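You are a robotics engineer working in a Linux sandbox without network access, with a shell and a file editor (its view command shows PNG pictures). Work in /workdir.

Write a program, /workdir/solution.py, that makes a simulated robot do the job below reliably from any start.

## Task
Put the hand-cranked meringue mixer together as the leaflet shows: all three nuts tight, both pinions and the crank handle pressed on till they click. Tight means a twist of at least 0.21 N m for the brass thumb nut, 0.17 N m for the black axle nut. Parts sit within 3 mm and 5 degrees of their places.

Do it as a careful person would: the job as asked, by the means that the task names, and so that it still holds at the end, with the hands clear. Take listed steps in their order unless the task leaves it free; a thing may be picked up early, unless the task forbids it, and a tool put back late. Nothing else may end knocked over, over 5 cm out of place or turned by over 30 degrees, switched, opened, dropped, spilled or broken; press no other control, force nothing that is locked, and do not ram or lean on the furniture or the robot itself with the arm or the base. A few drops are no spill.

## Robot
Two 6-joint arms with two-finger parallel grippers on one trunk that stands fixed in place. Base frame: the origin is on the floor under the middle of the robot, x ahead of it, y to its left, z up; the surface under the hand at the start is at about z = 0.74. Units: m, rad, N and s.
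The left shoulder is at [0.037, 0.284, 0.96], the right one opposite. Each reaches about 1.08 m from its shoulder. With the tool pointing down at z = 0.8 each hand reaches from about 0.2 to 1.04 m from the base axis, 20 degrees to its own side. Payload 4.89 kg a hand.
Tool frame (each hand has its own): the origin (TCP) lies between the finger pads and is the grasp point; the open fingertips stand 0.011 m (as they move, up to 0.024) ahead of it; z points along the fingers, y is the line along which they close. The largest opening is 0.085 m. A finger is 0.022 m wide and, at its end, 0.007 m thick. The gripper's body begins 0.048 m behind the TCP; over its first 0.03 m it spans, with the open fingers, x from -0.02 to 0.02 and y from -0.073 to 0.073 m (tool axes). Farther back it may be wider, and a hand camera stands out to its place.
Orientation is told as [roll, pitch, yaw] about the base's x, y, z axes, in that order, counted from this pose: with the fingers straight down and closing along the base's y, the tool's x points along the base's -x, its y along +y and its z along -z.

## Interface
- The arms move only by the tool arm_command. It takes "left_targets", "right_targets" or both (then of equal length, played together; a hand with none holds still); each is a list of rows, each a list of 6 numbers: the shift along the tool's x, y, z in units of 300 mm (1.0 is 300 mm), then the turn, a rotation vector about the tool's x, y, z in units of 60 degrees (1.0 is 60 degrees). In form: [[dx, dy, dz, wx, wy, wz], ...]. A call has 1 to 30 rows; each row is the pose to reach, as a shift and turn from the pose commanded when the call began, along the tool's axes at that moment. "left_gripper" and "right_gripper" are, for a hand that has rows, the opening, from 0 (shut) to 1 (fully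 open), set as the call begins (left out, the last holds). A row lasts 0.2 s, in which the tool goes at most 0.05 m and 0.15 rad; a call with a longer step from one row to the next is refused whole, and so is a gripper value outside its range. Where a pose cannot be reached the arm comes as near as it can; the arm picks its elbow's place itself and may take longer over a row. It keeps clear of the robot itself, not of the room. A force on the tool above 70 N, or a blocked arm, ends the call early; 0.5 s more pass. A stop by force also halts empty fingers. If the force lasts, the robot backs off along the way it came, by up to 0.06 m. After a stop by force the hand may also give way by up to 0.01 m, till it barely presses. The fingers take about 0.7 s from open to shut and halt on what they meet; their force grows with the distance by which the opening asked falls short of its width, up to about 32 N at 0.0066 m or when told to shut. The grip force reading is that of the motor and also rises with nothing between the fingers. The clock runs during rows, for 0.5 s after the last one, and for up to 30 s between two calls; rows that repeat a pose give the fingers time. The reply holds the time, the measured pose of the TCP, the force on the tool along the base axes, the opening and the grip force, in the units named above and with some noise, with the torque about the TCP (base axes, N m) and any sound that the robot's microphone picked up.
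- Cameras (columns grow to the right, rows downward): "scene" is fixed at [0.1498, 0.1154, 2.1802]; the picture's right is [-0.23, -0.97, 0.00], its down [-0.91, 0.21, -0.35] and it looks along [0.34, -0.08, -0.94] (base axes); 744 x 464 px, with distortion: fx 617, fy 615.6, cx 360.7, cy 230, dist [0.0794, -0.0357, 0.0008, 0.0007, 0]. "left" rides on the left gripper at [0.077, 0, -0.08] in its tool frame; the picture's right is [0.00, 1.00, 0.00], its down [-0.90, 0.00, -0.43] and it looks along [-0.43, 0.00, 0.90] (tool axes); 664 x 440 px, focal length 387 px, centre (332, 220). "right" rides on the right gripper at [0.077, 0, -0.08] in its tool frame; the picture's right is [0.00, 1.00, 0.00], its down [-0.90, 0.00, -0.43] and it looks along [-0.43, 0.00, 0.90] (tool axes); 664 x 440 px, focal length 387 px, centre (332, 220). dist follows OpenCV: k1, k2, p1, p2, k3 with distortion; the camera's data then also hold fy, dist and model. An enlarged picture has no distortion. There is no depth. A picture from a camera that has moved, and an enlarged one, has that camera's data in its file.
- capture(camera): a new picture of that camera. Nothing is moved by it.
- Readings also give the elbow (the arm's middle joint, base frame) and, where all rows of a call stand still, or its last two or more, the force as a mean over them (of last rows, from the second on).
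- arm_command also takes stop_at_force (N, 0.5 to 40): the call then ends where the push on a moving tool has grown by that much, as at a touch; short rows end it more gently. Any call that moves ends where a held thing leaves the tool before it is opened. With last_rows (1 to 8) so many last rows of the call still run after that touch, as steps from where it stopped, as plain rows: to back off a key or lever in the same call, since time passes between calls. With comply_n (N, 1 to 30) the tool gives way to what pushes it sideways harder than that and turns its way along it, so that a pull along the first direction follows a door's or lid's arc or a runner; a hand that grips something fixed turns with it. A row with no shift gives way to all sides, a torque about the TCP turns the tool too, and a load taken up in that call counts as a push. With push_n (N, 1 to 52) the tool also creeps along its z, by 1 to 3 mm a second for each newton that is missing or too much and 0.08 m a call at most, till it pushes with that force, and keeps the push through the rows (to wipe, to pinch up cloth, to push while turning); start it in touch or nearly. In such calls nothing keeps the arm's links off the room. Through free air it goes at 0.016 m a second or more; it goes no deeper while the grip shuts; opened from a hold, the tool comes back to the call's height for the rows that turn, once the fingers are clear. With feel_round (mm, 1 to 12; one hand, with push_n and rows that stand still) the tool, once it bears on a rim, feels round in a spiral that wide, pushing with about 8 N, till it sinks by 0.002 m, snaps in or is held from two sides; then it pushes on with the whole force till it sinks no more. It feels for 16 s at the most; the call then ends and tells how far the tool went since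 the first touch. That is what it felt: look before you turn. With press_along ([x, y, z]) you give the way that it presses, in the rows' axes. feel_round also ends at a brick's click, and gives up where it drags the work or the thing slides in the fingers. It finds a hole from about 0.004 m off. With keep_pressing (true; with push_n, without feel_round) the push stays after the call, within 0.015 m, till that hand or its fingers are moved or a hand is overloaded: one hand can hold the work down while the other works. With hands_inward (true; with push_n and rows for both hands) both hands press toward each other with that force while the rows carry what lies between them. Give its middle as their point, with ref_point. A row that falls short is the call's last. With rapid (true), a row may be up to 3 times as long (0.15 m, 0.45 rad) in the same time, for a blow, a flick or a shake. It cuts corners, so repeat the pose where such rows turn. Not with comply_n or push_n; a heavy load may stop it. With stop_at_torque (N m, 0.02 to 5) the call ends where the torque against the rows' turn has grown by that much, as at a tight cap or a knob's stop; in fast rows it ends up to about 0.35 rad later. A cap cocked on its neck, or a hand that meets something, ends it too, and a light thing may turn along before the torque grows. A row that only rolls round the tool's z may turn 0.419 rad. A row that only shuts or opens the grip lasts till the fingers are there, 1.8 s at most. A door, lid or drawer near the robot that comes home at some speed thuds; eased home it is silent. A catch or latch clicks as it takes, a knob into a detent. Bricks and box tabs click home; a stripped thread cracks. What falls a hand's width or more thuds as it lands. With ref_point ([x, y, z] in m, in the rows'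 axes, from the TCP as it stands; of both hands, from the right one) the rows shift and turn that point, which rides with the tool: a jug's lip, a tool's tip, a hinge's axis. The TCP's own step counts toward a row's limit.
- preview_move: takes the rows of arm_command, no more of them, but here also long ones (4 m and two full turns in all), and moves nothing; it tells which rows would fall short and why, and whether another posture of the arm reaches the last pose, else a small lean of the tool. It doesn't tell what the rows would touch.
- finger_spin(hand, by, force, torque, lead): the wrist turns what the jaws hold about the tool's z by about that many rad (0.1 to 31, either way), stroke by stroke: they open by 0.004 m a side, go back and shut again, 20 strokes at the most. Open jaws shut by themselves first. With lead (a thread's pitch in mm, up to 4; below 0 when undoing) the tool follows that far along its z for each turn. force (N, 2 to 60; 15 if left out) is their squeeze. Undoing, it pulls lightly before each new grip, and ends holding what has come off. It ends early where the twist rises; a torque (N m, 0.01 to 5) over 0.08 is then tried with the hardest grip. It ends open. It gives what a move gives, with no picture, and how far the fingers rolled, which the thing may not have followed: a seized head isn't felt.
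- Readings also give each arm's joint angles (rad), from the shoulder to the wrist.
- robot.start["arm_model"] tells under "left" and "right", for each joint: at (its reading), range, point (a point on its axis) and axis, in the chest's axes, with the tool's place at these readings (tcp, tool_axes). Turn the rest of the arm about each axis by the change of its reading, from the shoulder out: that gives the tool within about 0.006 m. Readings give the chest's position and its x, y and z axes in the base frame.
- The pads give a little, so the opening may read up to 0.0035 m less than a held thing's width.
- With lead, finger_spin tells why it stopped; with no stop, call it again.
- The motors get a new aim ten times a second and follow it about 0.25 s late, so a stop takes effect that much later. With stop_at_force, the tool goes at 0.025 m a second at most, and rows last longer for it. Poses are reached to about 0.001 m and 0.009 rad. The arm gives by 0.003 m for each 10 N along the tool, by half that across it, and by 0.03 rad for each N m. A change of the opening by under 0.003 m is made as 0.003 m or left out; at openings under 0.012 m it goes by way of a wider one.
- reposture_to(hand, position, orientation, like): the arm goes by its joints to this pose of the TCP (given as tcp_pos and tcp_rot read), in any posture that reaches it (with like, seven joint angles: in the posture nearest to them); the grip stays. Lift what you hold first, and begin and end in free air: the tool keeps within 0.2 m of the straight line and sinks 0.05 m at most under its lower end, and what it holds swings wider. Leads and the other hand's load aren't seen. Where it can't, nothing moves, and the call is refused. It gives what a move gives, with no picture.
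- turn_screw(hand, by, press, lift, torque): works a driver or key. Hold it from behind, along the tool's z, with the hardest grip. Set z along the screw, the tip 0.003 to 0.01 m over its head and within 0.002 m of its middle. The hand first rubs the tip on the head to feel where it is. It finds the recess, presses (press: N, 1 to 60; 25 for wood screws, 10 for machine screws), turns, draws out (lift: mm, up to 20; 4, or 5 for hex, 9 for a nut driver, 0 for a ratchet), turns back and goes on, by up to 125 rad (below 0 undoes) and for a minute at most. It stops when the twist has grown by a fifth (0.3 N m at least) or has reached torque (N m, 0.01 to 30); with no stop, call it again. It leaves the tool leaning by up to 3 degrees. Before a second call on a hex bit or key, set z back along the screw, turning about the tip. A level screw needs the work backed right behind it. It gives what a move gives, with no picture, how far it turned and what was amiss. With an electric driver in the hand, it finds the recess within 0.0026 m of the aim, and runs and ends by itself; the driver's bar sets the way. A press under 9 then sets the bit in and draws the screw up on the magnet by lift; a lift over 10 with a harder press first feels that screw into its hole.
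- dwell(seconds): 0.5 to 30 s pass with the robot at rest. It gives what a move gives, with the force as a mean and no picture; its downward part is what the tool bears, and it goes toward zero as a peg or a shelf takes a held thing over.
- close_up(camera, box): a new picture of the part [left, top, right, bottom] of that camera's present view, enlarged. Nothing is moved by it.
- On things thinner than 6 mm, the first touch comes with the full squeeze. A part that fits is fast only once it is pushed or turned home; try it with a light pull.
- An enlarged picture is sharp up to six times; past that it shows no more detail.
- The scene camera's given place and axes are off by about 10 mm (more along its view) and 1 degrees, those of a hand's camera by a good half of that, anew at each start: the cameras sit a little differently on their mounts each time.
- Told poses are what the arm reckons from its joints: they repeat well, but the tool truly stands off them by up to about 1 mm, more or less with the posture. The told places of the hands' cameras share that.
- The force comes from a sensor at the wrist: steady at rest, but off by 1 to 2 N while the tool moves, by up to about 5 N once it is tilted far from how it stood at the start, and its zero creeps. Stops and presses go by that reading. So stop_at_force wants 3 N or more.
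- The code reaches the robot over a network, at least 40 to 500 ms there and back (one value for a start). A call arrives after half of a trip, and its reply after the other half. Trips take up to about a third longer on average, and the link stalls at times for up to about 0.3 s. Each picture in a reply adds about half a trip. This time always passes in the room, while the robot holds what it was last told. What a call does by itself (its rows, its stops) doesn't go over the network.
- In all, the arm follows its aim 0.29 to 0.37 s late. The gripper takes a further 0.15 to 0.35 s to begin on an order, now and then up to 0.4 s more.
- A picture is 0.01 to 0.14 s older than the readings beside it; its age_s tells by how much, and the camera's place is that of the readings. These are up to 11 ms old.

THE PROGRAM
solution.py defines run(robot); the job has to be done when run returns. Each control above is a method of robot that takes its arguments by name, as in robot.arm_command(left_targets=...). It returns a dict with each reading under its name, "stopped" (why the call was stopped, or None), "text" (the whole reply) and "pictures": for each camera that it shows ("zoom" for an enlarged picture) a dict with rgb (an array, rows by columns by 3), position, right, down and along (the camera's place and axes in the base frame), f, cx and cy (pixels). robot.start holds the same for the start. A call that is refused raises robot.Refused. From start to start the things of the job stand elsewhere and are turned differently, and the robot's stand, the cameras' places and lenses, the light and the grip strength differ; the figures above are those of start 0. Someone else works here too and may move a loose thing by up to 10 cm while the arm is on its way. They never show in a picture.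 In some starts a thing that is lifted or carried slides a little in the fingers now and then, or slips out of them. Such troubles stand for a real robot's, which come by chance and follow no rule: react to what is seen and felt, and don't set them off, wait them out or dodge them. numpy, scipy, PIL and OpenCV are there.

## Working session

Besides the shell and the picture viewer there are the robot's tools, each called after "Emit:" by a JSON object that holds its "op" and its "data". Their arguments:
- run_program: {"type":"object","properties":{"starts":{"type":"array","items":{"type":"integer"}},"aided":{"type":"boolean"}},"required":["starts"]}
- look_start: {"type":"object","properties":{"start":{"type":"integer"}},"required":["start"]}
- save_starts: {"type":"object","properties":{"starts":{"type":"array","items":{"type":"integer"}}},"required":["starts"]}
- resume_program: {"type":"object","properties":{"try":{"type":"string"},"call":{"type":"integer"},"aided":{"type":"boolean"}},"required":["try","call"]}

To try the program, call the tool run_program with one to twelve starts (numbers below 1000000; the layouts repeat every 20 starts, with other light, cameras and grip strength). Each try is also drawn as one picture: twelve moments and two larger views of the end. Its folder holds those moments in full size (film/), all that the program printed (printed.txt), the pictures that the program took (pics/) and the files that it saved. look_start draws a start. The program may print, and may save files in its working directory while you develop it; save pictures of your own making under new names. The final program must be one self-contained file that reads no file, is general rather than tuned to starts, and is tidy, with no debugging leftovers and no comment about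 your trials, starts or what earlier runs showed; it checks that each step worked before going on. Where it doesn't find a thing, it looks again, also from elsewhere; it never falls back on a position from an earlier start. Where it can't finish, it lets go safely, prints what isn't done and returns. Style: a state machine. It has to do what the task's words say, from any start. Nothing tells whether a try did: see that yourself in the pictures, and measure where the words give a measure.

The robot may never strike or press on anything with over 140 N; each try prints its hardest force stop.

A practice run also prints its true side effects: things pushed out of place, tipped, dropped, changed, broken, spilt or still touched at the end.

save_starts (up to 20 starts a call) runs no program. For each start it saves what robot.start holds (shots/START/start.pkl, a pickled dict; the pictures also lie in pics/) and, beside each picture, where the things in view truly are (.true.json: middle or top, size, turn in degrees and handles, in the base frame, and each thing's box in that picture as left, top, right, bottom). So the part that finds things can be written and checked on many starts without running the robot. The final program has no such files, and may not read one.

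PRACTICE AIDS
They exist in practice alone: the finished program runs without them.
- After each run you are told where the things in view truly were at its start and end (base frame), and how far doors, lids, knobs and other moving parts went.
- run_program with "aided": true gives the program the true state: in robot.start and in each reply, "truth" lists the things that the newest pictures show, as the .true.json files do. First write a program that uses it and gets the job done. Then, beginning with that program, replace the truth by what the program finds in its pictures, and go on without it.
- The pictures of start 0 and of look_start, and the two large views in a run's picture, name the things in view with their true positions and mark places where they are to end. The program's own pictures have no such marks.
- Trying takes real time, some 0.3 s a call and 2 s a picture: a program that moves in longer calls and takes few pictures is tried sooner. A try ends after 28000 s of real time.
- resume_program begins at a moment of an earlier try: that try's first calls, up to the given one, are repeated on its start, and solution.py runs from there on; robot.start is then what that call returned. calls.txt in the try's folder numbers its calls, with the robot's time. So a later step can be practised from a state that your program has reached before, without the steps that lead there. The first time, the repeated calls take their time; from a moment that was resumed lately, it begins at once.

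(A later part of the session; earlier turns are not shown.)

```bash
cd /workdir; python3 -c "
import json,collections
D=collections.defaultdict(list)
for s in range(20):
    T={}
    for c in ['scene','left','right']:
        for t in json.load(open(f'shots/{s}/pics/000_{c}.true.json'))['things']:
            k=(t['name'],tuple(t['centre']))
            if k not in T: T[k]=t
    for k in sorted(T):
        t=T[k]
        D[t['name']].append('%d:(%.3f %.3f %.3f y%d t%d)'%(s,*t['centre'],t['yaw'],t['tilt']))
for n in D: print(n, ' '.join(D[n]))
"
```

```text
balloon beater 0:(0.765 -0.245 0.798 y90 t0) 0:(0.765 -0.160 0.798 y90 t0) 1:(0.553 -0.228 0.798 y-88 t0) 1:(0.705 -0.253 0.798 y-119 t0) 2:(0.518 -0.344 0.759 y89 t84) 2:(0.790 -0.424 0.798 y-142 t0) 3:(0.589 -0.325 0.798 y-123 t0) 3:(0.687 -0.169 0.798 y-93 t0) 4:(0.609 -0.323 0.798 y-19 t0) 4:(0.670 -0.112 0.789 y44 t0) 5:(0.765 -0.295 0.798 y90 t0) 5:(0.765 -0.210 0.798 y90 t0) 6:(0.485 -0.085 0.798 y72 t0) 6:(0.715 -0.114 0.798 y91 t0) 7:(0.683 -0.319 0.798 y163 t0) 7:(0.809 -0.281 0.798 y-87 t0) 8:(0.692 -0.300 0.798 y90 t0) 8:(0.693 -0.215 0.798 y90 t0) 9:(0.765 -0.245 0.798 y90 t0) 9:(0.782 -0.047 0.759 y176 t84) 10:(0.715 -0.409 0.798 y89 t0) 10:(0.731 -0.284 0.798 y88 t0) 11:(0.548 -0.326 0.798 y-102 t0) 11:(0.740 -0.132 0.789 y74 t0) 12:(0.731 -0.123 0.789 y7 t0) 12:(0.753 -0.308 0.798 y-80 t0) 13:(0.735 -0.238 0.798 y1 t0) 13:(0.834 -0.165 0.789 y-129 t0) 14:(0.715 -0.295 0.798 y90 t0) 14:(0.740 -0.141 0.789 y-129 t0) 15:(0.716 -0.377 0.798 y-39 t0) 15:(0.803 -0.370 0.798 y43 t0) 16:(0.779 -0.044 0.759 y8 t84) 16:(0.802 -0.238 0.798 y-143 t0) 17:(0.570 -0.127 0.798 y162 t0) 17:(0.691 -0.014 0.789 y-91 t0) 18:(0.701 -0.205 0.798 y19 t0) 18:(0.714 -0.117 0.789 y111 t0) 19:(0.570 -0.275 0.798 y124 t0) 19:(0.765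 -0.160 0.798 y90 t0)
beater stand 0:(0.611 0.022 0.801 y-87 t0) 1:(0.616 -0.068 0.801 y-88 t0) 2:(0.655 -0.120 0.801 y-90 t0) 3:(0.565 -0.021 0.801 y-91 t0) 4:(0.557 -0.015 0.801 y-89 t0) 5:(0.632 -0.014 0.801 y-86 t0) 6:(0.569 0.077 0.801 y-93 t0) 7:(0.605 -0.020 0.801 y-90 t0) 8:(0.563 -0.025 0.801 y-90 t0) 9:(0.611 0.039 0.801 y-92 t0) 10:(0.555 -0.120 0.801 y-90 t0) 11:(0.573 -0.009 0.801 y-94 t0) 12:(0.559 -0.021 0.801 y-88 t0) 13:(0.659 -0.060 0.801 y-94 t0) 14:(0.578 -0.019 0.801 y-98 t0) 15:(0.607 -0.063 0.801 y-92 t0) 16:(0.605 0.030 0.801 y-90 t0) 17:(0.558 0.094 0.801 y-89 t0) 18:(0.605 -0.020 0.801 y-90 t0) 19:(0.611 0.028 0.801 y-92 t0)
big gear 0:(0.607 -0.372 0.763 y-147 t0) 1:(0.825 -0.389 0.761 y70 t12) 2:(0.579 -0.499 0.763 y-153 t0) 3:(0.481 -0.426 0.763 y-106 t0) 4:(0.472 -0.393 0.763 y-87 t0) 5:(0.526 -0.439 0.762 y-81 t13) 6:(0.472 -0.319 0.762 y116 t13) 7:(0.537 -0.366 0.763 y35 t0) 8:(0.514 -0.453 0.762 y-65 t12) 9:(0.603 -0.349 0.763 y77 t0) 10:(0.506 -0.545 0.763 y37 t0) 11:(0.560 -0.453 0.761 y-72 t11) 12:(0.514 -0.350 0.763 y-110 t0) 13:(0.595 -0.503 0.761 y-124 t11) 14:(0.524 -0.429 0.763 y85 t0) 15:(0.540 -0.444 0.763 y42 t0) 16:(0.588 -0.381 0.763 y-143 t0) 17:(0.554 -0.353 0.762 y70 t13) 18:(0.607 -0.411 0.763 y-18 t0) 19:(0.616 -0.367 0.763 y2 t0)
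black axle nut 0:(0.772 -0.430 0.748 y165 t180) 1:(0.607 -0.474 0.757 y109 t0) 2:(0.874 -0.438 0.753 y144 t30) 3:(0.773 -0.436 0.753 y45 t33) 4:(0.738 -0.436 0.757 y-66 t0) 5:(0.599 -0.449 0.753 y10 t31) 6:(0.692 -0.292 0.757 y-34 t0) 7:(0.780 -0.448 0.753 y68 t32) 8:(0.529 -0.337 0.757 y160 t0) 9:(0.829 -0.295 0.752 y-90 t87) 10:(0.608 -0.473 0.757 y7 t0) 11:(0.685 -0.433 0.757 y-1 t0) 12:(0.651 -0.450 0.753 y175 t28) 13:(0.721 -0.483 0.757 y171 t0) 14:(0.605 -0.435 0.757 y-17 t0) 15:(0.642 -0.499 0.753 y74 t30) 16:(0.773 -0.399 0.753 y19 t32) 17:(0.596 -0.261 0.757 y-141 t0) 18:(0.811 -0.390 0.757 y22 t0) 19:(0.813 -0.365 0.757 y134 t0)
bowl ring 0:(0.532 0.222 0.757 y41 t0) 1:(0.592 0.135 0.757 y91 t0) 2:(0.643 0.065 0.757 y-82 t0) 3:(0.468 0.171 0.756 y3 t9) 4:(0.550 0.185 0.757 y90 t0) 5:(0.548 0.213 0.757 y53 t0) 6:(0.540 0.264 0.757 y-13 t0) 7:(0.737 0.164 0.757 y93 t0) 8:(0.562 0.162 0.757 y-165 t0) 9:(0.596 0.232 0.757 y89 t0) 10:(0.528 0.109 0.757 y89 t0) 11:(0.536 0.193 0.757 y91 t0) 12:(0.477 0.169 0.757 y108 t0) 13:(0.645 0.156 0.757 y92 t0) 14:(0.545 0.185 0.757 y97 t0) 15:(0.588 0.152 0.757 y86 t0) 16:(0.546 0.225 0.757 y152 t0) 17:(0.492 0.294 0.757 y120 t0) 18:(0.600 0.185 0.757 y90 t0) 19:(0.594 0.217 0.757 y173 t0)
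brass thumb nut 0:(0.680 -0.262 0.756 y-36 t0) 0:(0.735 -0.061 0.747 y-23 t0) 1:(0.518 -0.293 0.752 y-147 t47) 1:(0.545 -0.346 0.756 y-174 t0) 2:(0.630 -0.263 0.756 y87 t0) 2:(0.768 -0.224 0.747 y-104 t0) 3:(0.490 -0.287 0.756 y14 t0) 3:(0.578 -0.231 0.756 y42 t0) 4:(0.508 -0.324 0.756 y-174 t0) 4:(0.524 -0.176 0.756 y-27 t0) 5:(0.519 -0.216 0.753 y58 t51) 5:(0.707 -0.215 0.756 y-167 t0) 6:(0.575 -0.133 0.756 y147 t0) 6:(0.657 -0.222 0.756 y16 t0) 7:(0.548 -0.186 0.756 y-133 t0) 7:(0.640 -0.153 0.751 y-60 t44) 8:(0.469 -0.216 0.756 y123 t0) 8:(0.477 -0.286 0.756 y136 t0) 9:(0.579 -0.167 0.756 y-92 t0) 9:(0.603 -0.261 0.756 y131 t0) 10:(0.495 -0.330 0.756 y53 t0) 10:(0.592 -0.281 0.756 y-5 t0) 11:(0.486 -0.288 0.756 y134 t0) 11:(0.663 -0.219 0.756 y114 t0) 12:(0.482 -0.166 0.756 y-34 t0) 12:(0.591 -0.242 0.756 y-155 t0) 13:(0.580 -0.369 0.756 y-5 t0) 13:(0.649 -0.300 0.756 y90 t0) 14:(0.477 -0.310 0.756 y168 t0) 14:(0.535 -0.330 0.756 y-50 t0) 15:(0.539 -0.275 0.756 y-129 t0) 15:(0.616 -0.341 0.756 y-21 t0) 16:(0.612 -0.121 0.756 y-10 t0) 16:(0.623 -0.257 0.756 y39 t0) 17:(0.473 -0.176 0.756 y-121 t0) 17:(0.628 -0.129 0.756 y-161 t0) 18:(0.549 -0.254 0.756 y56 t0) 18:(0.679 -0.315 0.756 y-140 t0) 19:(0.565 -0.215 0.756 y90 t0) 19:(0.701 -0.164 0.756 y-178 t0)
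bridge 0:(0.740 0.299 0.786 y-93 t0) 1:(0.758 0.135 0.785 y96 t7) 2:(0.772 0.176 0.786 y-86 t0) 3:(0.721 0.280 0.785 y0 t10) 4:(0.707 0.218 0.787 y76 t10) 5:(0.740 0.274 0.786 y-86 t0) 6:(0.682 0.370 0.786 y-87 t0) 7:(0.788 0.321 0.782 y-5 t6) 8:(0.688 0.255 0.786 y-91 t0) 9:(0.748 0.304 0.786 y-91 t0) 10:(0.683 0.124 0.786 y-102 t5) 11:(0.686 0.271 0.786 y-89 t0) 12:(0.664 0.286 0.786 y-83 t0) 13:(0.794 0.236 0.786 y-88 t0) 14:(0.739 0.310 0.783 y-168 t9) 15:(0.744 0.216 0.786 y-94 t0) 16:(0.725 0.301 0.786 y-93 t0) 17:(0.698 0.190 0.774 y88 t4) 18:(0.753 0.130 0.779 y-76 t6) 19:(0.730 0.296 0.786 y-93 t0)
copper bowl 0:(0.583 0.423 0.787 y-81 t0) 1:(0.560 0.342 0.787 y72 t0) 2:(0.591 0.264 0.787 y-63 t0) 3:(0.432 0.346 0.784 y-73 t10) 4:(0.513 0.364 0.787 y-126 t0) 5:(0.578 0.390 0.787 y149 t0) 6:(0.547 0.446 0.787 y84 t0) 7:(0.547 0.371 0.787 y164 t0) 8:(0.469 0.335 0.787 y70 t0) 9:(0.511 0.417 0.785 y-106 t11) 10:(0.502 0.275 0.787 y149 t0) 11:(0.531 0.357 0.787 y127 t0) 12:(0.525 0.372 0.787 y1 t0) 13:(0.646 0.296 0.787 y92 t0) 14:(0.489 0.325 0.787 y-104 t0) 15:(0.607 0.314 0.787 y46 t0) 16:(0.588 0.440 0.787 y101 t0) 17:(0.476 0.479 0.787 y143 t0) 18:(0.529 0.373 0.787 y91 t0) 19:(0.521 0.418 0.787 y115 t0)
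crank handle 0:(0.696 -0.351 0.759 y-146 t84) 1:(0.735 -0.443 0.759 y-36 t85) 2:(0.838 -0.534 0.759 y-154 t82) 3:(0.654 -0.470 0.750 y-83 t84) 4:(0.667 -0.422 0.759 y178 t85) 5:(0.705 -0.374 0.759 y-129 t84) 6:(0.755 -0.299 0.759 y-30 t83) 7:(0.910 -0.379 0.750 y-4 t84) 8:(0.757 -0.405 0.754 y132 t99) 9:(0.762 -0.312 0.759 y-84 t84) 10:(0.375 -0.413 0.750 y-169 t84) 11:(0.606 -0.356 0.759 y38 t84) 12:(0.741 -0.472 0.750 y-101 t85) 13:(0.817 -0.463 0.759 y107 t84) 14:(0.727 -0.457 0.755 y-70 t74) 15:(0.785 -0.477 0.759 y-162 t85) 16:(0.871 -0.403 0.750 y-60 t84) 17:(0.647 -0.256 0.759 y-38 t84) 18:(0.790 -0.430 0.759 y178 t85) 19:(0.716 -0.340 0.759 y66 t85)
drying board 0:(0.659 0.304 0.749 y-93 t0) 1:(0.670 -0.350 0.761 y-90 t0) 2:(0.691 0.170 0.749 y-86 t0) 3:(0.620 -0.300 0.761 y-90 t0) 4:(0.600 -0.306 0.761 y-88 t0) 5:(0.660 0.268 0.749 y-86 t0) 6:(0.621 -0.205 0.761 y-89 t0) 7:(0.670 -0.300 0.761 y-90 t0) 8:(0.597 -0.305 0.761 y-90 t0) 9:(0.670 -0.250 0.761 y-90 t0) 10:(0.620 -0.412 0.761 y-91 t0) 11:(0.620 -0.300 0.761 y-90 t0) 12:(0.620 0.260 0.749 y-90 t0) 13:(0.714 -0.354 0.761 y-91 t0) 14:(0.620 -0.300 0.761 y-90 t0) 15:(0.670 -0.350 0.761 y-90 t0) 16:(0.644 0.306 0.749 y-93 t0) 17:(0.613 0.367 0.749 y-88 t0) 18:(0.670 -0.300 0.761 y-90 t0) 19:(0.649 0.299 0.749 y-93 t0)
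pinion 0:(0.518 -0.171 0.751 y160 t40) 0:(0.556 -0.219 0.755 y102 t0) 1:(0.608 -0.283 0.755 y-139 t0) 1:(0.614 -0.342 0.755 y-4 t0) 2:(0.708 -0.414 0.755 y148 t0) 2:(0.837 -0.240 0.746 y177 t0) 3:(0.467 -0.166 0.751 y-119 t36) 3:(0.654 -0.323 0.755 y-56 t0) 4:(0.664 -0.283 0.755 y111 t0) 4:(0.703 -0.258 0.755 y-180 t0) 5:(0.524 -0.147 0.746 y167 t0) 5:(0.597 -0.166 0.755 y90 t0) 6:(0.588 -0.203 0.755 y-79 t0) 6:(0.720 -0.022 0.746 y116 t0) 7:(0.753 -0.258 0.755 y-19 t0) 7:(0.801 -0.126 0.746 y125 t0) 8:(0.586 -0.252 0.755 y174 t0) 8:(0.725 -0.145 0.746 y-160 t0) 9:(0.641 -0.121 0.755 y36 t0) 9:(0.708 -0.103 0.752 y39 t42) 10:(0.557 -0.430 0.755 y103 t0) 10:(0.569 -0.329 0.755 y-94 t0) 11:(0.551 -0.264 0.755 y69 t0) 11:(0.645 -0.307 0.755 y-138 t0) 12:(0.618 -0.312 0.755 y4 t0) 12:(0.669 -0.125 0.746 y63 t0) 13:(0.676 -0.254 0.755 y89 t0) 13:(0.788 -0.317 0.755 y159 t0) 14:(0.547 -0.198 0.755 y12 t0) 14:(0.605 -0.241 0.755 y140 t0) 15:(0.640 -0.195 0.751 y0 t90) 15:(0.764 -0.311 0.755 y-15 t0) 16:(0.704 -0.261 0.755 y12 t0) 16:(0.705 -0.075 0.746 y153 t0) 17:(0.494 -0.111 0.755 y68 t0) 17:(0.524 -0.048 0.751 y-6 t90) 18:(0.639 -0.238 0.755 y-167 t0) 18:(0.794 -0.119 0.746 y-166 t0) 19:(0.618 -0.115 0.755 y9 t0) 19:(0.675 -0.253 0.755 y78 t0)
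spacer 0:(0.572 -0.272 0.755 y166 t0) 1:(0.751 -0.180 0.746 y63 t0) 2:(0.858 -0.380 0.755 y-17 t0) 3:(0.679 -0.108 0.746 y-21 t0) 4:(0.595 -0.174 0.755 y-164 t0) 5:(0.679 -0.141 0.750 y-2 t90) 6:(0.630 -0.084 0.755 y97 t0) 7:(0.727 -0.149 0.746 y112 t0) 8:(0.657 -0.116 0.746 y20 t0) 9:(0.713 -0.276 0.755 y-114 t0) 10:(0.585 -0.378 0.755 y-102 t0) 11:(0.675 -0.124 0.746 y165 t0) 12:(0.555 -0.140 0.750 y0 t90) 13:(0.692 -0.348 0.755 y-127 t0) 14:(0.618 -0.309 0.755 y31 t0) 15:(0.561 -0.363 0.755 y15 t0) 16:(0.603 -0.164 0.755 y123 t0) 17:(0.518 -0.209 0.755 y152 t0) 18:(0.570 -0.313 0.755 y116 t0) 19:(0.752 -0.088 0.746 y175 t0)
washer 0:(0.695 -0.215 0.759 y90 t0) 1:(0.695 -0.315 0.759 y90 t0) 2:(0.745 -0.365 0.759 y90 t0) 3:(0.645 -0.265 0.759 y90 t0) 4:(0.624 -0.270 0.759 y92 t0) 5:(0.695 -0.265 0.759 y90 t0) 6:(0.646 -0.170 0.759 y91 t0) 7:(0.695 -0.265 0.759 y90 t0) 8:(0.623 -0.270 0.759 y90 t0) 9:(0.695 -0.215 0.759 y90 t0) 10:(0.646 -0.377 0.759 y89 t0) 11:(0.645 -0.265 0.759 y90 t0) 12:(0.645 -0.265 0.759 y90 t0) 13:(0.740 -0.320 0.759 y89 t0) 14:(0.645 -0.265 0.759 y90 t0) 15:(0.695 -0.315 0.759 y90 t0) 16:(0.695 -0.215 0.759 y90 t0) 17:(0.634 -0.179 0.759 y85 t0) 18:(0.695 -0.265 0.759 y90 t0) 19:(0.695 -0.215 0.759 y90 t0)
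```

View /workdir/v/scenes2.png

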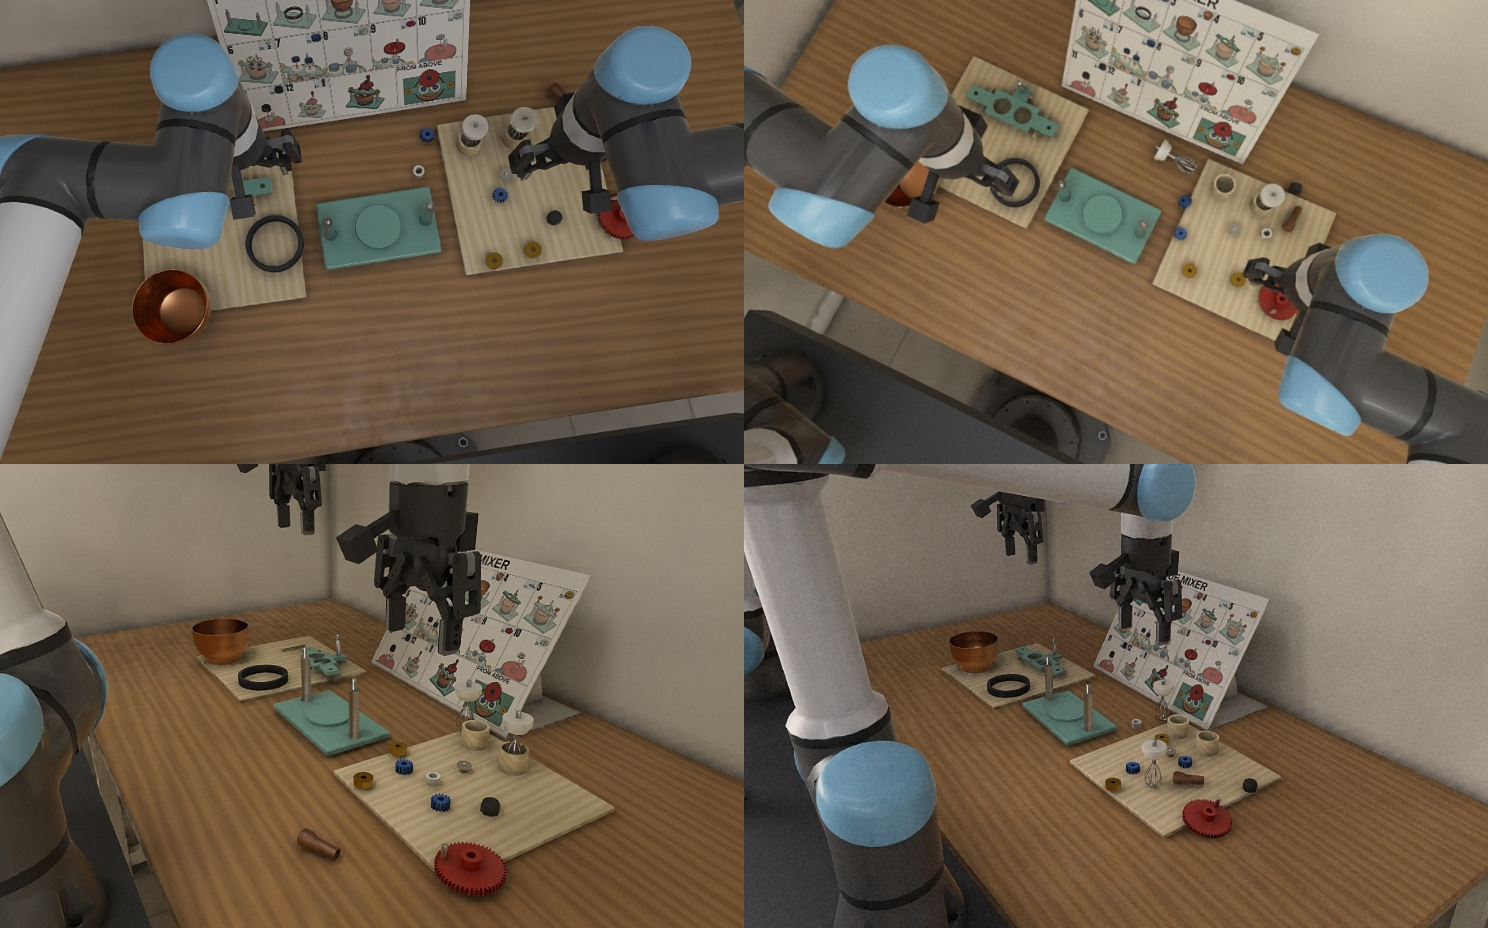

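View /workdir/v/scenes3.png

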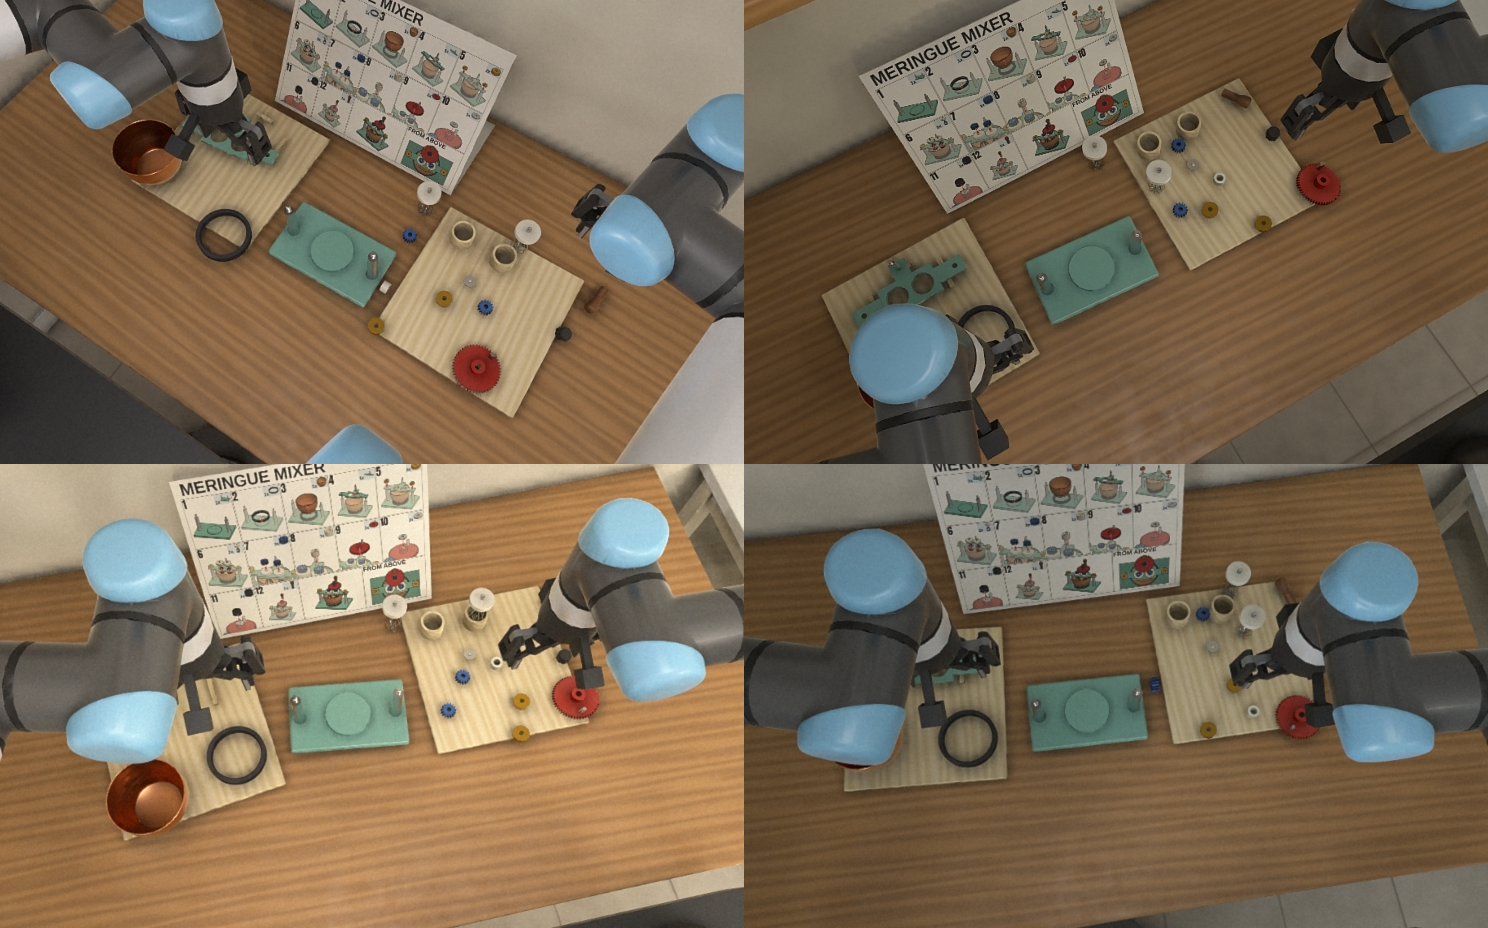

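View /workdir/v/scenes4.png

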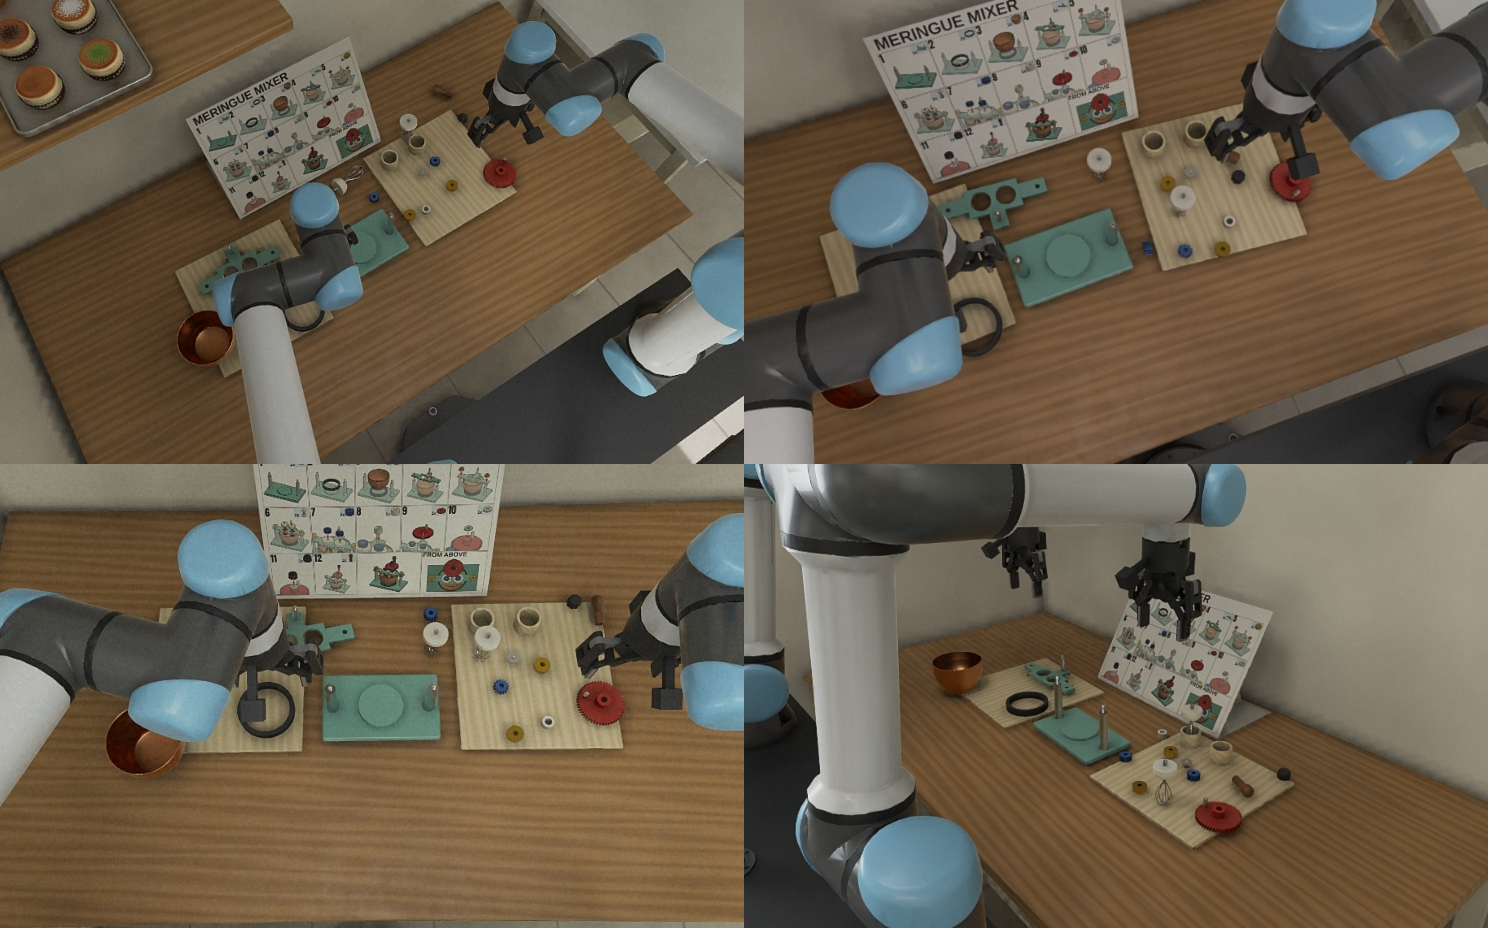

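```bash
cd /workdir; mkdir -p dev; cat > dev/base.py <<'EOF'
import numpy as np, cv2, pickle, time
from scipy.spatial.transform import Rotation as Rot
R0=np.diag([-1.,1,-1])
def rot(roll=0,pitch=0,yaw=0): return Rot.from_euler('xyz',[roll,pitch,yaw]).as_matrix()@R0
class Arm:
    def __init__(s,robot,name):
        s.r=robot; s.n=name; s.last=robot.start
        s.p=np.array(robot.start[name+'_tcp_pos']); s.R=rot(*robot.start[name+'_tcp_rot'])
    def meas(s): return np.array(s.last[s.n+'_tcp_pos']), rot(*s.last[s.n+'_tcp_rot'])
    def go(s,p=None,R=None,grip=None,step=0.04,hold=0,**kw):
        p=s.p if p is None else np.array(p,float); R=s.R if R is None else R
        while True:
            d=s.R.T@(p-s.p); w=Rot.from_matrix(s.R.T@R).as_rotvec()
            n=max(1,int(np.ceil(max(np.linalg.norm(d)/step,np.linalg.norm(w)/0.14))))
            m=min(n,30-hold)
            rows=[list(d*(i/n)/0.3)+list(w*(i/n)/np.radians(60)) for i in range(1,m+1)]
            rows+= [rows[-1]]*hold
            a={s.n+'_targets':[[float(x) for x in r] for r in rows]}
            if grip is not None: a[s.n+'_gripper']=float(grip/0.085)
            s.last=s.r.arm_command(**a,**kw)
            s.p=s.p+s.R@d*m/n; s.R=s.R@Rot.from_rotvec(w*m/n).as_matrix()
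            if s.last['stopped']:
                s.p,s.R=s.meas(); break
            if m==n: break
        return s.last
EOF
cat dev/base.py > solution.py; cat >> solution.py <<'EOF'
def run(robot):
    A=Arm(robot,'right'); L=Arm(robot,'left')
    t=time.time()
    r=L.go([0.45,0.45,1.05])
    print(r['text'], list(r['pictures']), time.time()-t)
    r=A.go([0.62,0.02,1.05],rot(0,-0.5,0))
    print(r['text'], list(r['pictures']), time.time()-t)
    r=robot.capture(camera='right')
    print(r['text'], list(r['pictures']), time.time()-t, list(r))
    for b in ([100,60,332,220],[332,60,564,220],[100,200,332,360],[332,200,564,360]):
        r=robot.close_up(camera='right',box=b)
        print(r['text'], list(r['pictures']), time.time()-t, {k:(v if k!='rgb' else v.shape) for k,v in r['pictures']['zoom'].items()})
    print(r.get('truth'))
    print([a for a in dir(robot) if not a.startswith('__')])
EOF
```

```text
(no output)
```

Emit:
{"op": "run_program", "data": {"starts": [0], "aided": true}}

```text
start 0: the program ran to its end; ended at 8 s after 7 calls; force stops 0; side effects: none; picture: runs/002_start0/film.png
truly, at the start (base frame, m): beater stand middle [0.611, 0.022, 0.801], turned -87.0 degrees; bowl ring middle [0.532, 0.222, 0.757], turned 41.0 degrees; copper bowl middle [0.583, 0.423, 0.787], turned -81.0 degrees; bridge middle [0.74, 0.299, 0.786], turned -93.0 degrees; balloon beater middle [0.765, -0.16, 0.798], turned 90.0 degrees; balloon beater middle [0.765, -0.245, 0.798], turned 90.0 degrees; spacer middle [0.572, -0.272, 0.755], turned 166.0 degrees; big gear middle [0.607, -0.372, 0.763], turned -147.0 degrees; washer middle [0.695, -0.215, 0.759], turned 90.0 degrees; brass thumb nut middle [0.68, -0.262, 0.756], turned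 -36.0 degrees; pinion middle [0.518, -0.171, 0.751], turned 160.0 degrees; brass thumb nut middle [0.735, -0.061, 0.747], turned -23.0 degrees; pinion middle [0.556, -0.219, 0.755], turned 102.0 degrees; black axle nut middle [0.772, -0.43, 0.748], turned 165.0 degrees; crank handle middle [0.696, -0.351, 0.759], turned -146.0 degrees; drying board middle [0.659, 0.304, 0.749], turned -93.0 degrees
truly, at the end (base frame, m): beater stand middle [0.611, 0.022, 0.801], turned -87.0 degrees; bowl ring middle [0.532, 0.222, 0.757], turned 41.0 degrees; copper bowl middle [0.583, 0.423, 0.787], turned -81.0 degrees; bridge middle [0.74, 0.299, 0.786], turned -93.0 degrees; balloon beater middle [0.765, -0.16, 0.798], turned 90.0 degrees; balloon beater middle [0.765, -0.245, 0.798], turned 90.0 degrees; big gear middle [0.607, -0.372, 0.763], turned -147.0 degrees; washer middle [0.695, -0.215, 0.759], turned 90.0 degrees; brass thumb nut middle [0.68, -0.262, 0.756], turned -36.0 degrees; brass thumb nut middle [0.735, -0.061, 0.747], turned -23.0 degrees; pinion middle [0.556, -0.219, 0.755], turned 102.0 degrees; black axle nut middle [0.772, -0.43, 0.748], turned 165.0 degrees; crank handle middle [0.696, -0.351, 0.759], turned -146.0 degrees; leaflet middle [0.93, 0.03, 0.873], turned -90.0 degrees; drying board middle [0.659, 0.304, 0.749], turned -93.0 degrees; drying board middle [0.67, -0.25, 0.761], turned -90.0 degrees
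0054]), 'down': array([ 0.5889, -0.0057,  0.8083]), 'along': array([ 0.8083,  0.0012, -0.5889]), 'f': 1063.7, 'cx': 13.0, 'cy': 55.0, 'age_s': 0.039, 'rgb': (440, 664, 3)}
[{'name': 'beater stand', 'centre': [0.611, 0.022, 0.801], 'size': [0.21, 0.125, 0.122], 'yaw': -87.0, 'tilt': 0, 'foot_top_z': [0.74, 0.862]}, {'name': 'bowl ring', 'centre': [0.532, 0.222, 0.757], 'size': [0.102, 0.102, 0.016], 'yaw': 41.0, 'tilt': 0, 'foot_top_z': [0.749, 0.765]}, {'name': 'copper bowl', 'centre': [0.583, 0.423, 0.787], 'size': [0.122, 0.122, 0.076], 'yaw': -81.0, 'tilt': 0, 'foot_top_z': [0.749, 0.825]}, {'name': 'bridge', 'centre': [0.74, 0.299, 0.786], 'size': [0.204, 0.088, 0.056], 'yaw': -93.0, 'tilt': 0, 'foot_top_z': [0.758, 0.814]}, {'name': 'balloon beater', 'centre': [0.765, -0.16, 0.798], 'size': [0.044, 0.044, 0.098], 'yaw': 90.0, 'tilt': 0, 'foot_top_z': [0.749, 0.847]}, {'name': 'balloon beater', 'centre': [0.765, -0.245, 0.798], 'size': [0.044, 0.044, 0.098], 'yaw': 90.0, 'tilt': 0, 'foot_top_z': [0.749, 0.847]}, {'name': 'spacer', 'centre': [0.572, -0.272, 0.755], 'size': [0.021, 0.02, 0.013], 'yaw': 166.0, 'tilt': 0, 'foot_top_z': [0.749, 0.762]}, {'name': 'big gear', 'centre': [0.607, -0.372, 0.763], 'size': [0.079, 0.079, 0.028], 'yaw': -147.0, 'tilt': 0, 'foot_top_z': [0.749, 0.777]}, {'name': 'washer', 'centre': [0.695, -0.215, 0.759], 'size': [0.022, 0.021, 0.003], 'yaw': 90.0, 'tilt': 0, 'foot_top_z': [0.758, 0.761]}, {'name': 'brass thumb nut', 'centre': [0.68, -0.262, 0.756], 'size': [0.029, 0.029, 0.014], 'yaw': -36.0, 'tilt': 0, 'foot_top_z': [0.749, 0.763]}, {'name': 'pinion', 'centre': [0.518, -0.171, 0.751], 'size': [0.023, 0.023, 0.013], 'yaw': 160.0, 'tilt': 40, 'foot_top_z': [0.737, 0.765]}, {'name': 'brass thumb nut', 'centre': [0.735, -0.061, 0.747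], 'size': [0.029, 0.029, 0.014], 'yaw': -23.0, 'tilt': 0, 'foot_top_z': [0.74, 0.754]}, {'name': 'pinion', 'centre': [0.556, -0.219, 0.755], 'size': [0.023, 0.023, 0.013], 'yaw': 102.0, 'tilt': 0, 'foot_top_z': [0.749, 0.762]}, {'name': 'black axle nut', 'centre': [0.772, -0.43, 0.748], 'size': [0.025, 0.025, 0.016], 'yaw': 165.0, 'tilt': 180, 'foot_top_z': [0.74, 0.756]}, {'name': 'crank handle', 'centre': [0.696, -0.351, 0.759], 'size': [0.023, 0.023, 0.056], 'yaw': -146.0, 'tilt': 84, 'foot_top_z': [0.741, 0.777]}, {'name': 'leaflet', 'centre': [0.93, 0.03, 0.873], 'size': [0.42, 0.193, 0.265], 'yaw': -90.0, 'tilt': 0, 'foot_top_z': [0.74, 1.005]}]
['Refused', '_answer', '_n', 'start']
```

```bash
cd /workdir; ls -R runs/002_start0 | head -60; cut -c1-400 runs/002_start0/printed.txt | head -90; cat runs/002_start0/calls.txt | cut -c1-200
```

```text
runs/002_start0:
calls.txt
film
film.png
pics
printed.txt
solution.py

runs/002_start0/film:
00_0s.png
01_0s.png
02_0s.png
03_5s.png
04_5s.png
05_5s.png
06_5s.png
07_5s.png
08_5s.png
09_8s.png
10_8s.png
11_8s.png

runs/002_start0/pics:
000_left.json
000_left.png
000_right.json
000_right.png
000_scene.json
000_scene.png
004_right.json
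004_right.png
005_zoom.json
005_zoom.png
006_zoom.json
006_zoom.png
007_zoom.json
007_zoom.png
008_zoom.json
008_zoom.png
clock: 2.3
left_tcp_pos: [0.45, 0.4494, 1.0497]
left_tcp_rot: [-0.002, -0.003, 0.0]
left_contact_force: [-0.1, -0.3, -0.3]
left_ft_torque: [0.04, -0.01, 0.01]
left_opening: 0.0852
left_gripper_force: 0.1
left_joint angles: [-0.428, -0.281, 0.0, 2.049, 1.77, 1.567, -0.428]
left_elbow: [-0.0441, 0.365, 1.368]
right_tcp_pos: [0.5688, -0.3393, 1.0248]
right_tcp_rot: [0.0, 0.0, 0.0]
right_contact_force: [0.3, 0.0, 0.1]
right_ft_torque: [-0.02, 0.04, 0.01]
right_opening: 0.0852
right_gripper_force: 0.1
right_joint angles: [-0.106, 0.056, 0.0, 1.82, 1.876, 1.571, -0.106]
right_elbow: [0.0841, -0.416, 1.384]
left joints allow a turn about the tool's z of: [2.618, -3.491]
chest position: [0.0001, 0.0001, 0.9599]
chest axes: [[1.0, 0.0001, 0.0], [-0.0001, 1.0, 0.0], [0.0, 0.0, 1.0]] [] 1.4083142280578613
clock: 5.2
left_tcp_pos: [0.4502, 0.4496, 1.0496]
left_tcp_rot: [0.0, -0.002, 0.0]
left_contact_force: [-0.2, 0.1, -0.4]
left_ft_torque: [-0.03, -0.03, 0.0]
left_opening: 0.0852
left_gripper_force: 0.0
left_joint angles: [-0.424, -0.279, 0.0, 2.047, 1.772, 1.571, -0.424]
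left_elbow: [-0.044, 0.3651, 1.3688]
right_tcp_pos: [0.6198, 0.0206, 1.05]
right_tcp_rot: [0.001, -0.497, -0.005]
right_contact_force: [-0.2, 0.0, -0.3]
right_ft_torque: [0.0, -0.06, 0.03]
right_opening: 0.0852
right_gripper_force: 0.1
right_joint angles: [0.565, 0.367, 0.0, 1.557, 2.354, 1.829, 0.513]
right_elbow: [0.1849, -0.332, 1.3569]
right joints allow a turn about the tool's z of: [2.443, -3.491]
chest position: [0.0001, 0.0002, 0.9599]
chest axes: [[1.0, 0.0001, -0.0001], [-0.0001, 1.0, -0.0001], [0.0001, 0.0001, 1.0]] [] 3.2035930156707764
taken ['right'] 3.9198379516601562 ['stopped', 'text', 'taken', 'truth', 'pictures']
2.75 times; it has an f, cx and cy of its own ['zoom'] 4.458426237106323 {'position': array([0.5141, 0.0196, 1.0832]), 'right': array([0.0024, 1.    , 0.0055]), 'down': array([ 0.5888, -0.0058,  0.8083]), 'along': array([ 0.8083,  0.0013, -0.5888]), 'f': 1063.7, 'cx': 651.0, 'cy': 440.0, 'age_s': 0.035, 'rgb': (440, 664, 3)}
2.75 times; it has an f, cx and cy of its own ['zoom'] 4.994948625564575 {'position': array([0.5142, 0.0196, 1.0833]), 'right': array([0.0024, 1.    , 0.0054]), 'down': array([ 0.5888, -0.0058,  0.8083]), 'along': array([ 0.8083,  0.0013, -0.5888]), 'f': 1063.7, 'cx': 13.0, 'cy': 440.0, 'age_s': 0.051, 'rgb': (440, 664, 3)}
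2.75 times; it has an f, cx and cy of its own ['zoom'] 5.522347450256348 {'position': array([0.5141, 0.0196, 1.0833]), 'right': array([0.0024, 1.    , 0.0054]), 'down': array([ 0.5888, -0.0057,  0.8083]), 'along': array([ 0.8083,  0.0013, -0.5888]), 'f': 1063.7, 'cx': 651.0, 'cy': 55.0, 'age_s': 0.034, 'rgb': (440, 664, 3)}
2.75 times; it has an f, cx and cy of its own ['zoom'] 6.050378322601318 {'position': array([0.5141, 0.0196, 1.0832]), 'right': array([0.0024, 1.    , 0.0054]), 'down': array([ 0.5889, -0.0057,  0.8083]), 'along': array([ 0.8083,  0.0012, -0.5889]), 'f': 1063.7, 'cx': 13.0, 'cy': 55.0, 'age_s': 0.039, 'rgb': (440, 664, 3)}
[{'name': 'beater stand', 'centre': [0.611, 0.022, 0.801], 'size': [0.21, 0.125, 0.122], 'yaw': -87.0, 'tilt': 0, 'foot_top_z': [0.74, 0.862]}, {'name': 'bowl ring', 'centre': [0.532, 0.222, 0.757], 'size': [0.102, 0.102, 0.016], 'yaw': 41.0, 'tilt': 0, 'foot_top_z': [0.749, 0.765]}, {'name': 'copper bowl', 'centre': [0.583, 0.423, 0.787], 'size': [0.122, 0.122, 0.076], 'yaw': -81.0, 'tilt': 0, 'f
['Refused', '_answer', '_n', 'start']
1 2.3 s arm_command
2 5.2 s arm_command
3 5.5 s capture
4 6.0 s close_up
5 6.4 s close_up
6 6.9 s close_up
7 7.3 s close_up
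```

View /workdir/runs/002_start0/film.png

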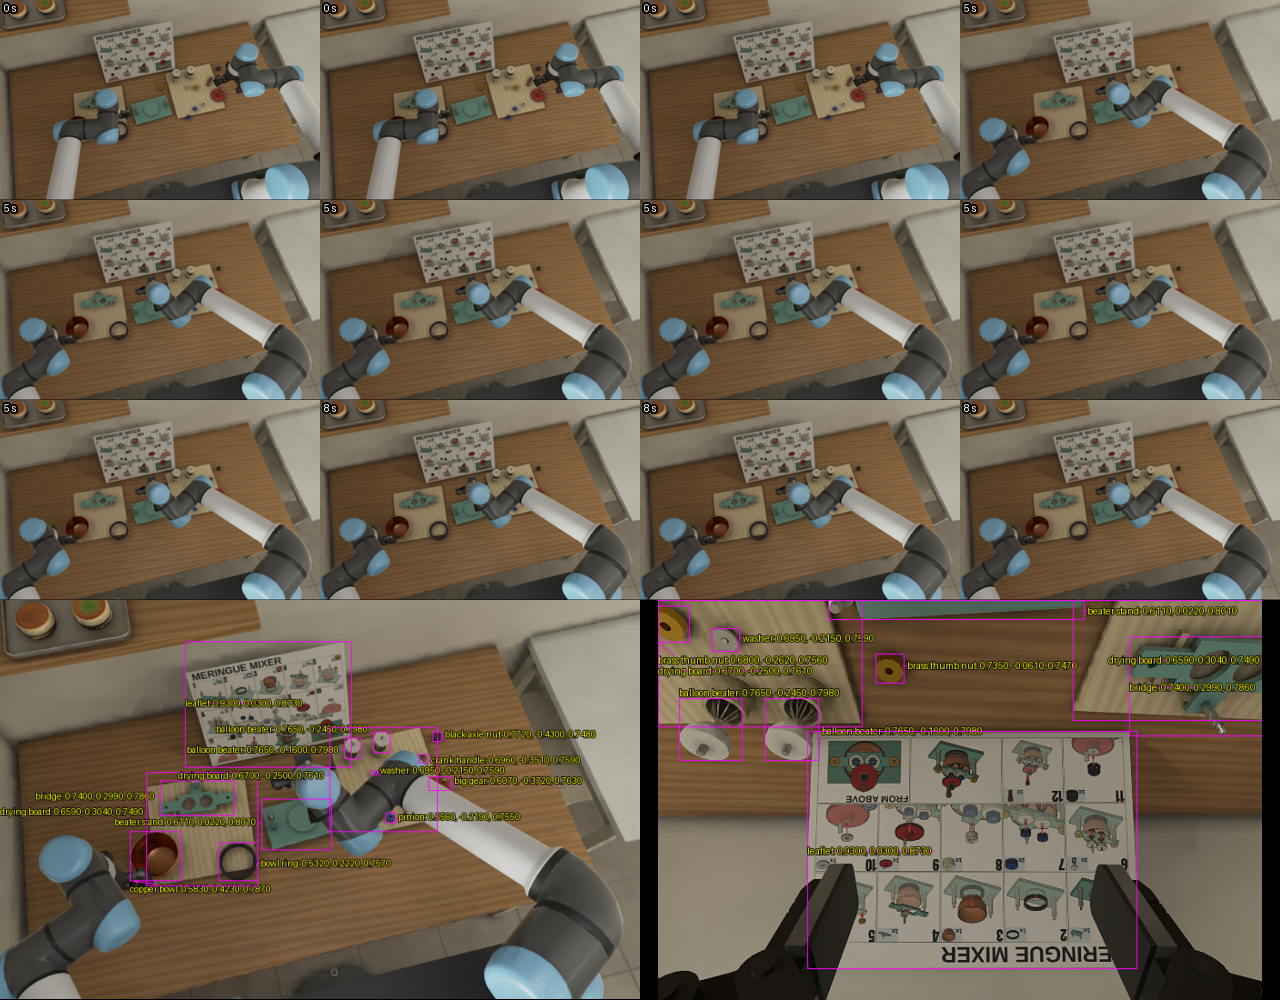

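```bash
cd /workdir; cat >> dev/base.py <<'EOF'
CAM=np.array([0.077,0,-0.08]); ALONG=np.array([-0.43,0,0.903]); ALONG/=np.linalg.norm(ALONG)
def proj(pic,P):
    d=np.asarray(P,float)-pic['position']
    z=d@pic['along']
    return np.stack([pic['cx']+pic['f']*(d@pic['right'])/z,pic['cy']+pic['f']*(d@pic['down'])/z],-1)
def campic(A):
    p,R=A.meas()
    return dict(position=p+R@CAM,along=R@ALONG,right=R@np.array([0,1.,0]),down=R@np.array([-ALONG[2],0,ALONG[0]]),f=386.8,cx=332,cy=220)
def zoom(A,P,rad,name=None):
    c=campic(A); uv=proj(c,P); d=(np.array(P)-c['position'])@c['along']
    h=max(rad*386.8/d,37); w=h*664/440
    x=np.clip(uv[0],w,664-w); y=np.clip(uv[1],h,440-h)
    r=A.r.close_up(camera=A.n,box=[int(x-w),int(y-h),int(x+w),int(y+h)])
    z=r['pictures']['zoom']
    if name:
        pickle.dump((z,A.meas(),r.get('truth')),open(name+'.pkl','wb'))
    return z
def lookat(A,P,dist,R,up=0.0):
    d=R@(Rot.from_rotvec([0,-up,0]).as_matrix()@ALONG)
    return A.go(np.array(P)-d*dist-R@CAM,R,hold=2)
EOF
cat dev/base.py > solution.py; cat >> solution.py <<'EOF'
def run(robot):
    A=Arm(robot,'right'); L=Arm(robot,'left')
    r=L.go([0.45,0.45,1.05])
    r=A.go([0.66,0.03,1.08],rot(0,-0.85,0),hold=2)
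    robot.capture(camera='right')
    for i,y in enumerate((0.17,0.03,-0.11)):
        for j,(x,z) in enumerate(((0.935,0.92),(0.88,0.81))):
            zoom(A,[x,y,z],0.065,f'leaf{i}{j}')
    A.go([0.5,0.0,1.05],rot(0,0,0))
    # stand
    for k,(pitch,d) in enumerate(((0.44,0.28),(-0.75,0.28))):
        lookat(A,[0.611,0.022,0.81],d,rot(0,pitch,0))
        zoom(A,[0.611,0.022,0.80],0.085,f'stand{k}')
        zoom(A,[0.615,-0.06,0.84],0.03,f'post{k}')
    A.go([0.5,-0.2,1.0],rot(0,0,0))
    P=dict(spacer=(0.572,-0.272,0.755,.02),gear=(0.607,-0.372,0.763,.045),washer=(0.695,-0.215,0.757,.02),brass=(0.68,-0.262,0.756,.02),pin=(0.556,-0.219,0.755,.02),pint=(0.518,-0.171,0.751,.02),black=(0.772,-0.43,0.748,.02),handle=(0.696,-0.351,0.759,.035),beater=(0.765,-0.245,0.80,.06))
    for n,p in P.items():
        lookat(A,p[:3],0.2 if n!='beater' else 0.24,rot(0,0.44,0)); zoom(A,p[:3],p[3],n+'0')
        A.go(A.p+[0,0,0.05])
        lookat(A,p[:3],0.2 if n!='beater' else 0.24,rot(0,-0.55,0)); zoom(A,p[:3],p[3],n+'1')
        A.go(A.p+[0,0,0.08])
    A.go([0.45,-0.4,1.05],rot(0,0,0))
    P=dict(ring=(0.532,0.222,0.757,.06),bowl=(0.583,0.423,0.787,.075),bridge=(0.74,0.299,0.786,.075))
    for n,p in P.items():
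        lookat(L,p[:3],0.28,rot(0,0.44,0)); zoom(L,p[:3],p[3],n+'0')
        lookat(L,p[:3],0.28,rot(0,-0.6,0)); zoom(L,p[:3],p[3],n+'1')
        L.go(L.p+[0,0,0.08])
EOF
```

```text
(no output)
```

Emit:
{"op": "run_program", "data": {"starts": [0], "aided": true}}

```text
start 0: the program ran to its end; ended at 135 s after 87 calls; force stops 0; side effects: none; picture: runs/003_start0/film.png
truly, at the start (base frame, m): beater stand middle [0.611, 0.022, 0.801], turned -87.0 degrees; bowl ring middle [0.532, 0.222, 0.757], turned 41.0 degrees; copper bowl middle [0.583, 0.423, 0.787], turned -81.0 degrees; bridge middle [0.74, 0.299, 0.786], turned -93.0 degrees; balloon beater middle [0.765, -0.16, 0.798], turned 90.0 degrees; balloon beater middle [0.765, -0.245, 0.798], turned 90.0 degrees; spacer middle [0.572, -0.272, 0.755], turned 166.0 degrees; big gear middle [0.607, -0.372, 0.763], turned -147.0 degrees; washer middle [0.695, -0.215, 0.759], turned 90.0 degrees; brass thumb nut middle [0.68, -0.262, 0.756], turned -36.0 degrees; pinion middle [0.518, -0.171, 0.751], turned 160.0 degrees; brass thumb nut middle [0.735, -0.061, 0.747], turned -23.0 degrees; pinion middle [0.556, -0.219, 0.755], turned 102.0 degrees; black axle nut middle [0.772, -0.43, 0.748], turned 165.0 degrees; crank handle middle [0.696, -0.351, 0.759], turned -146.0 degrees; drying board middle [0.659, 0.304, 0.749], turned -93.0 degrees
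truly, at the end (base frame, m): beater stand middle [0.611, 0.022, 0.801], turned -87.0 degrees; bowl ring middle [0.532, 0.222, 0.757], turned 41.0 degrees; copper bowl middle [0.583, 0.423, 0.787], turned -81.0 degrees; bridge middle [0.74, 0.299, 0.786], turned -93.0 degrees; balloon beater middle [0.765, -0.16, 0.798], turned 90.0 degrees; balloon beater middle [0.765, -0.245, 0.798], turned 90.0 degrees; spacer middle [0.572, -0.272, 0.755], turned 166.0 degrees; big gear middle [0.607, -0.372, 0.763], turned -147.0 degrees; washer middle [0.695, -0.215, 0.759], turned 90.0 degrees; brass thumb nut middle [0.68, -0.262, 0.756], turned -36.0 degrees; pinion middle [0.518, -0.171, 0.751], turned 160.0 degrees; brass thumb nut middle [0.735, -0.061, 0.747], turned -23.0 degrees; pinion middle [0.556, -0.219, 0.755], turned 102.0 degrees; black axle nut middle [0.772, -0.43, 0.748], turned 165.0 degrees; crank handle middle [0.696, -0.351, 0.759], turned -146.0 degrees; drying board middle [0.659, 0.304, 0.749], turned -93.0 degrees
```

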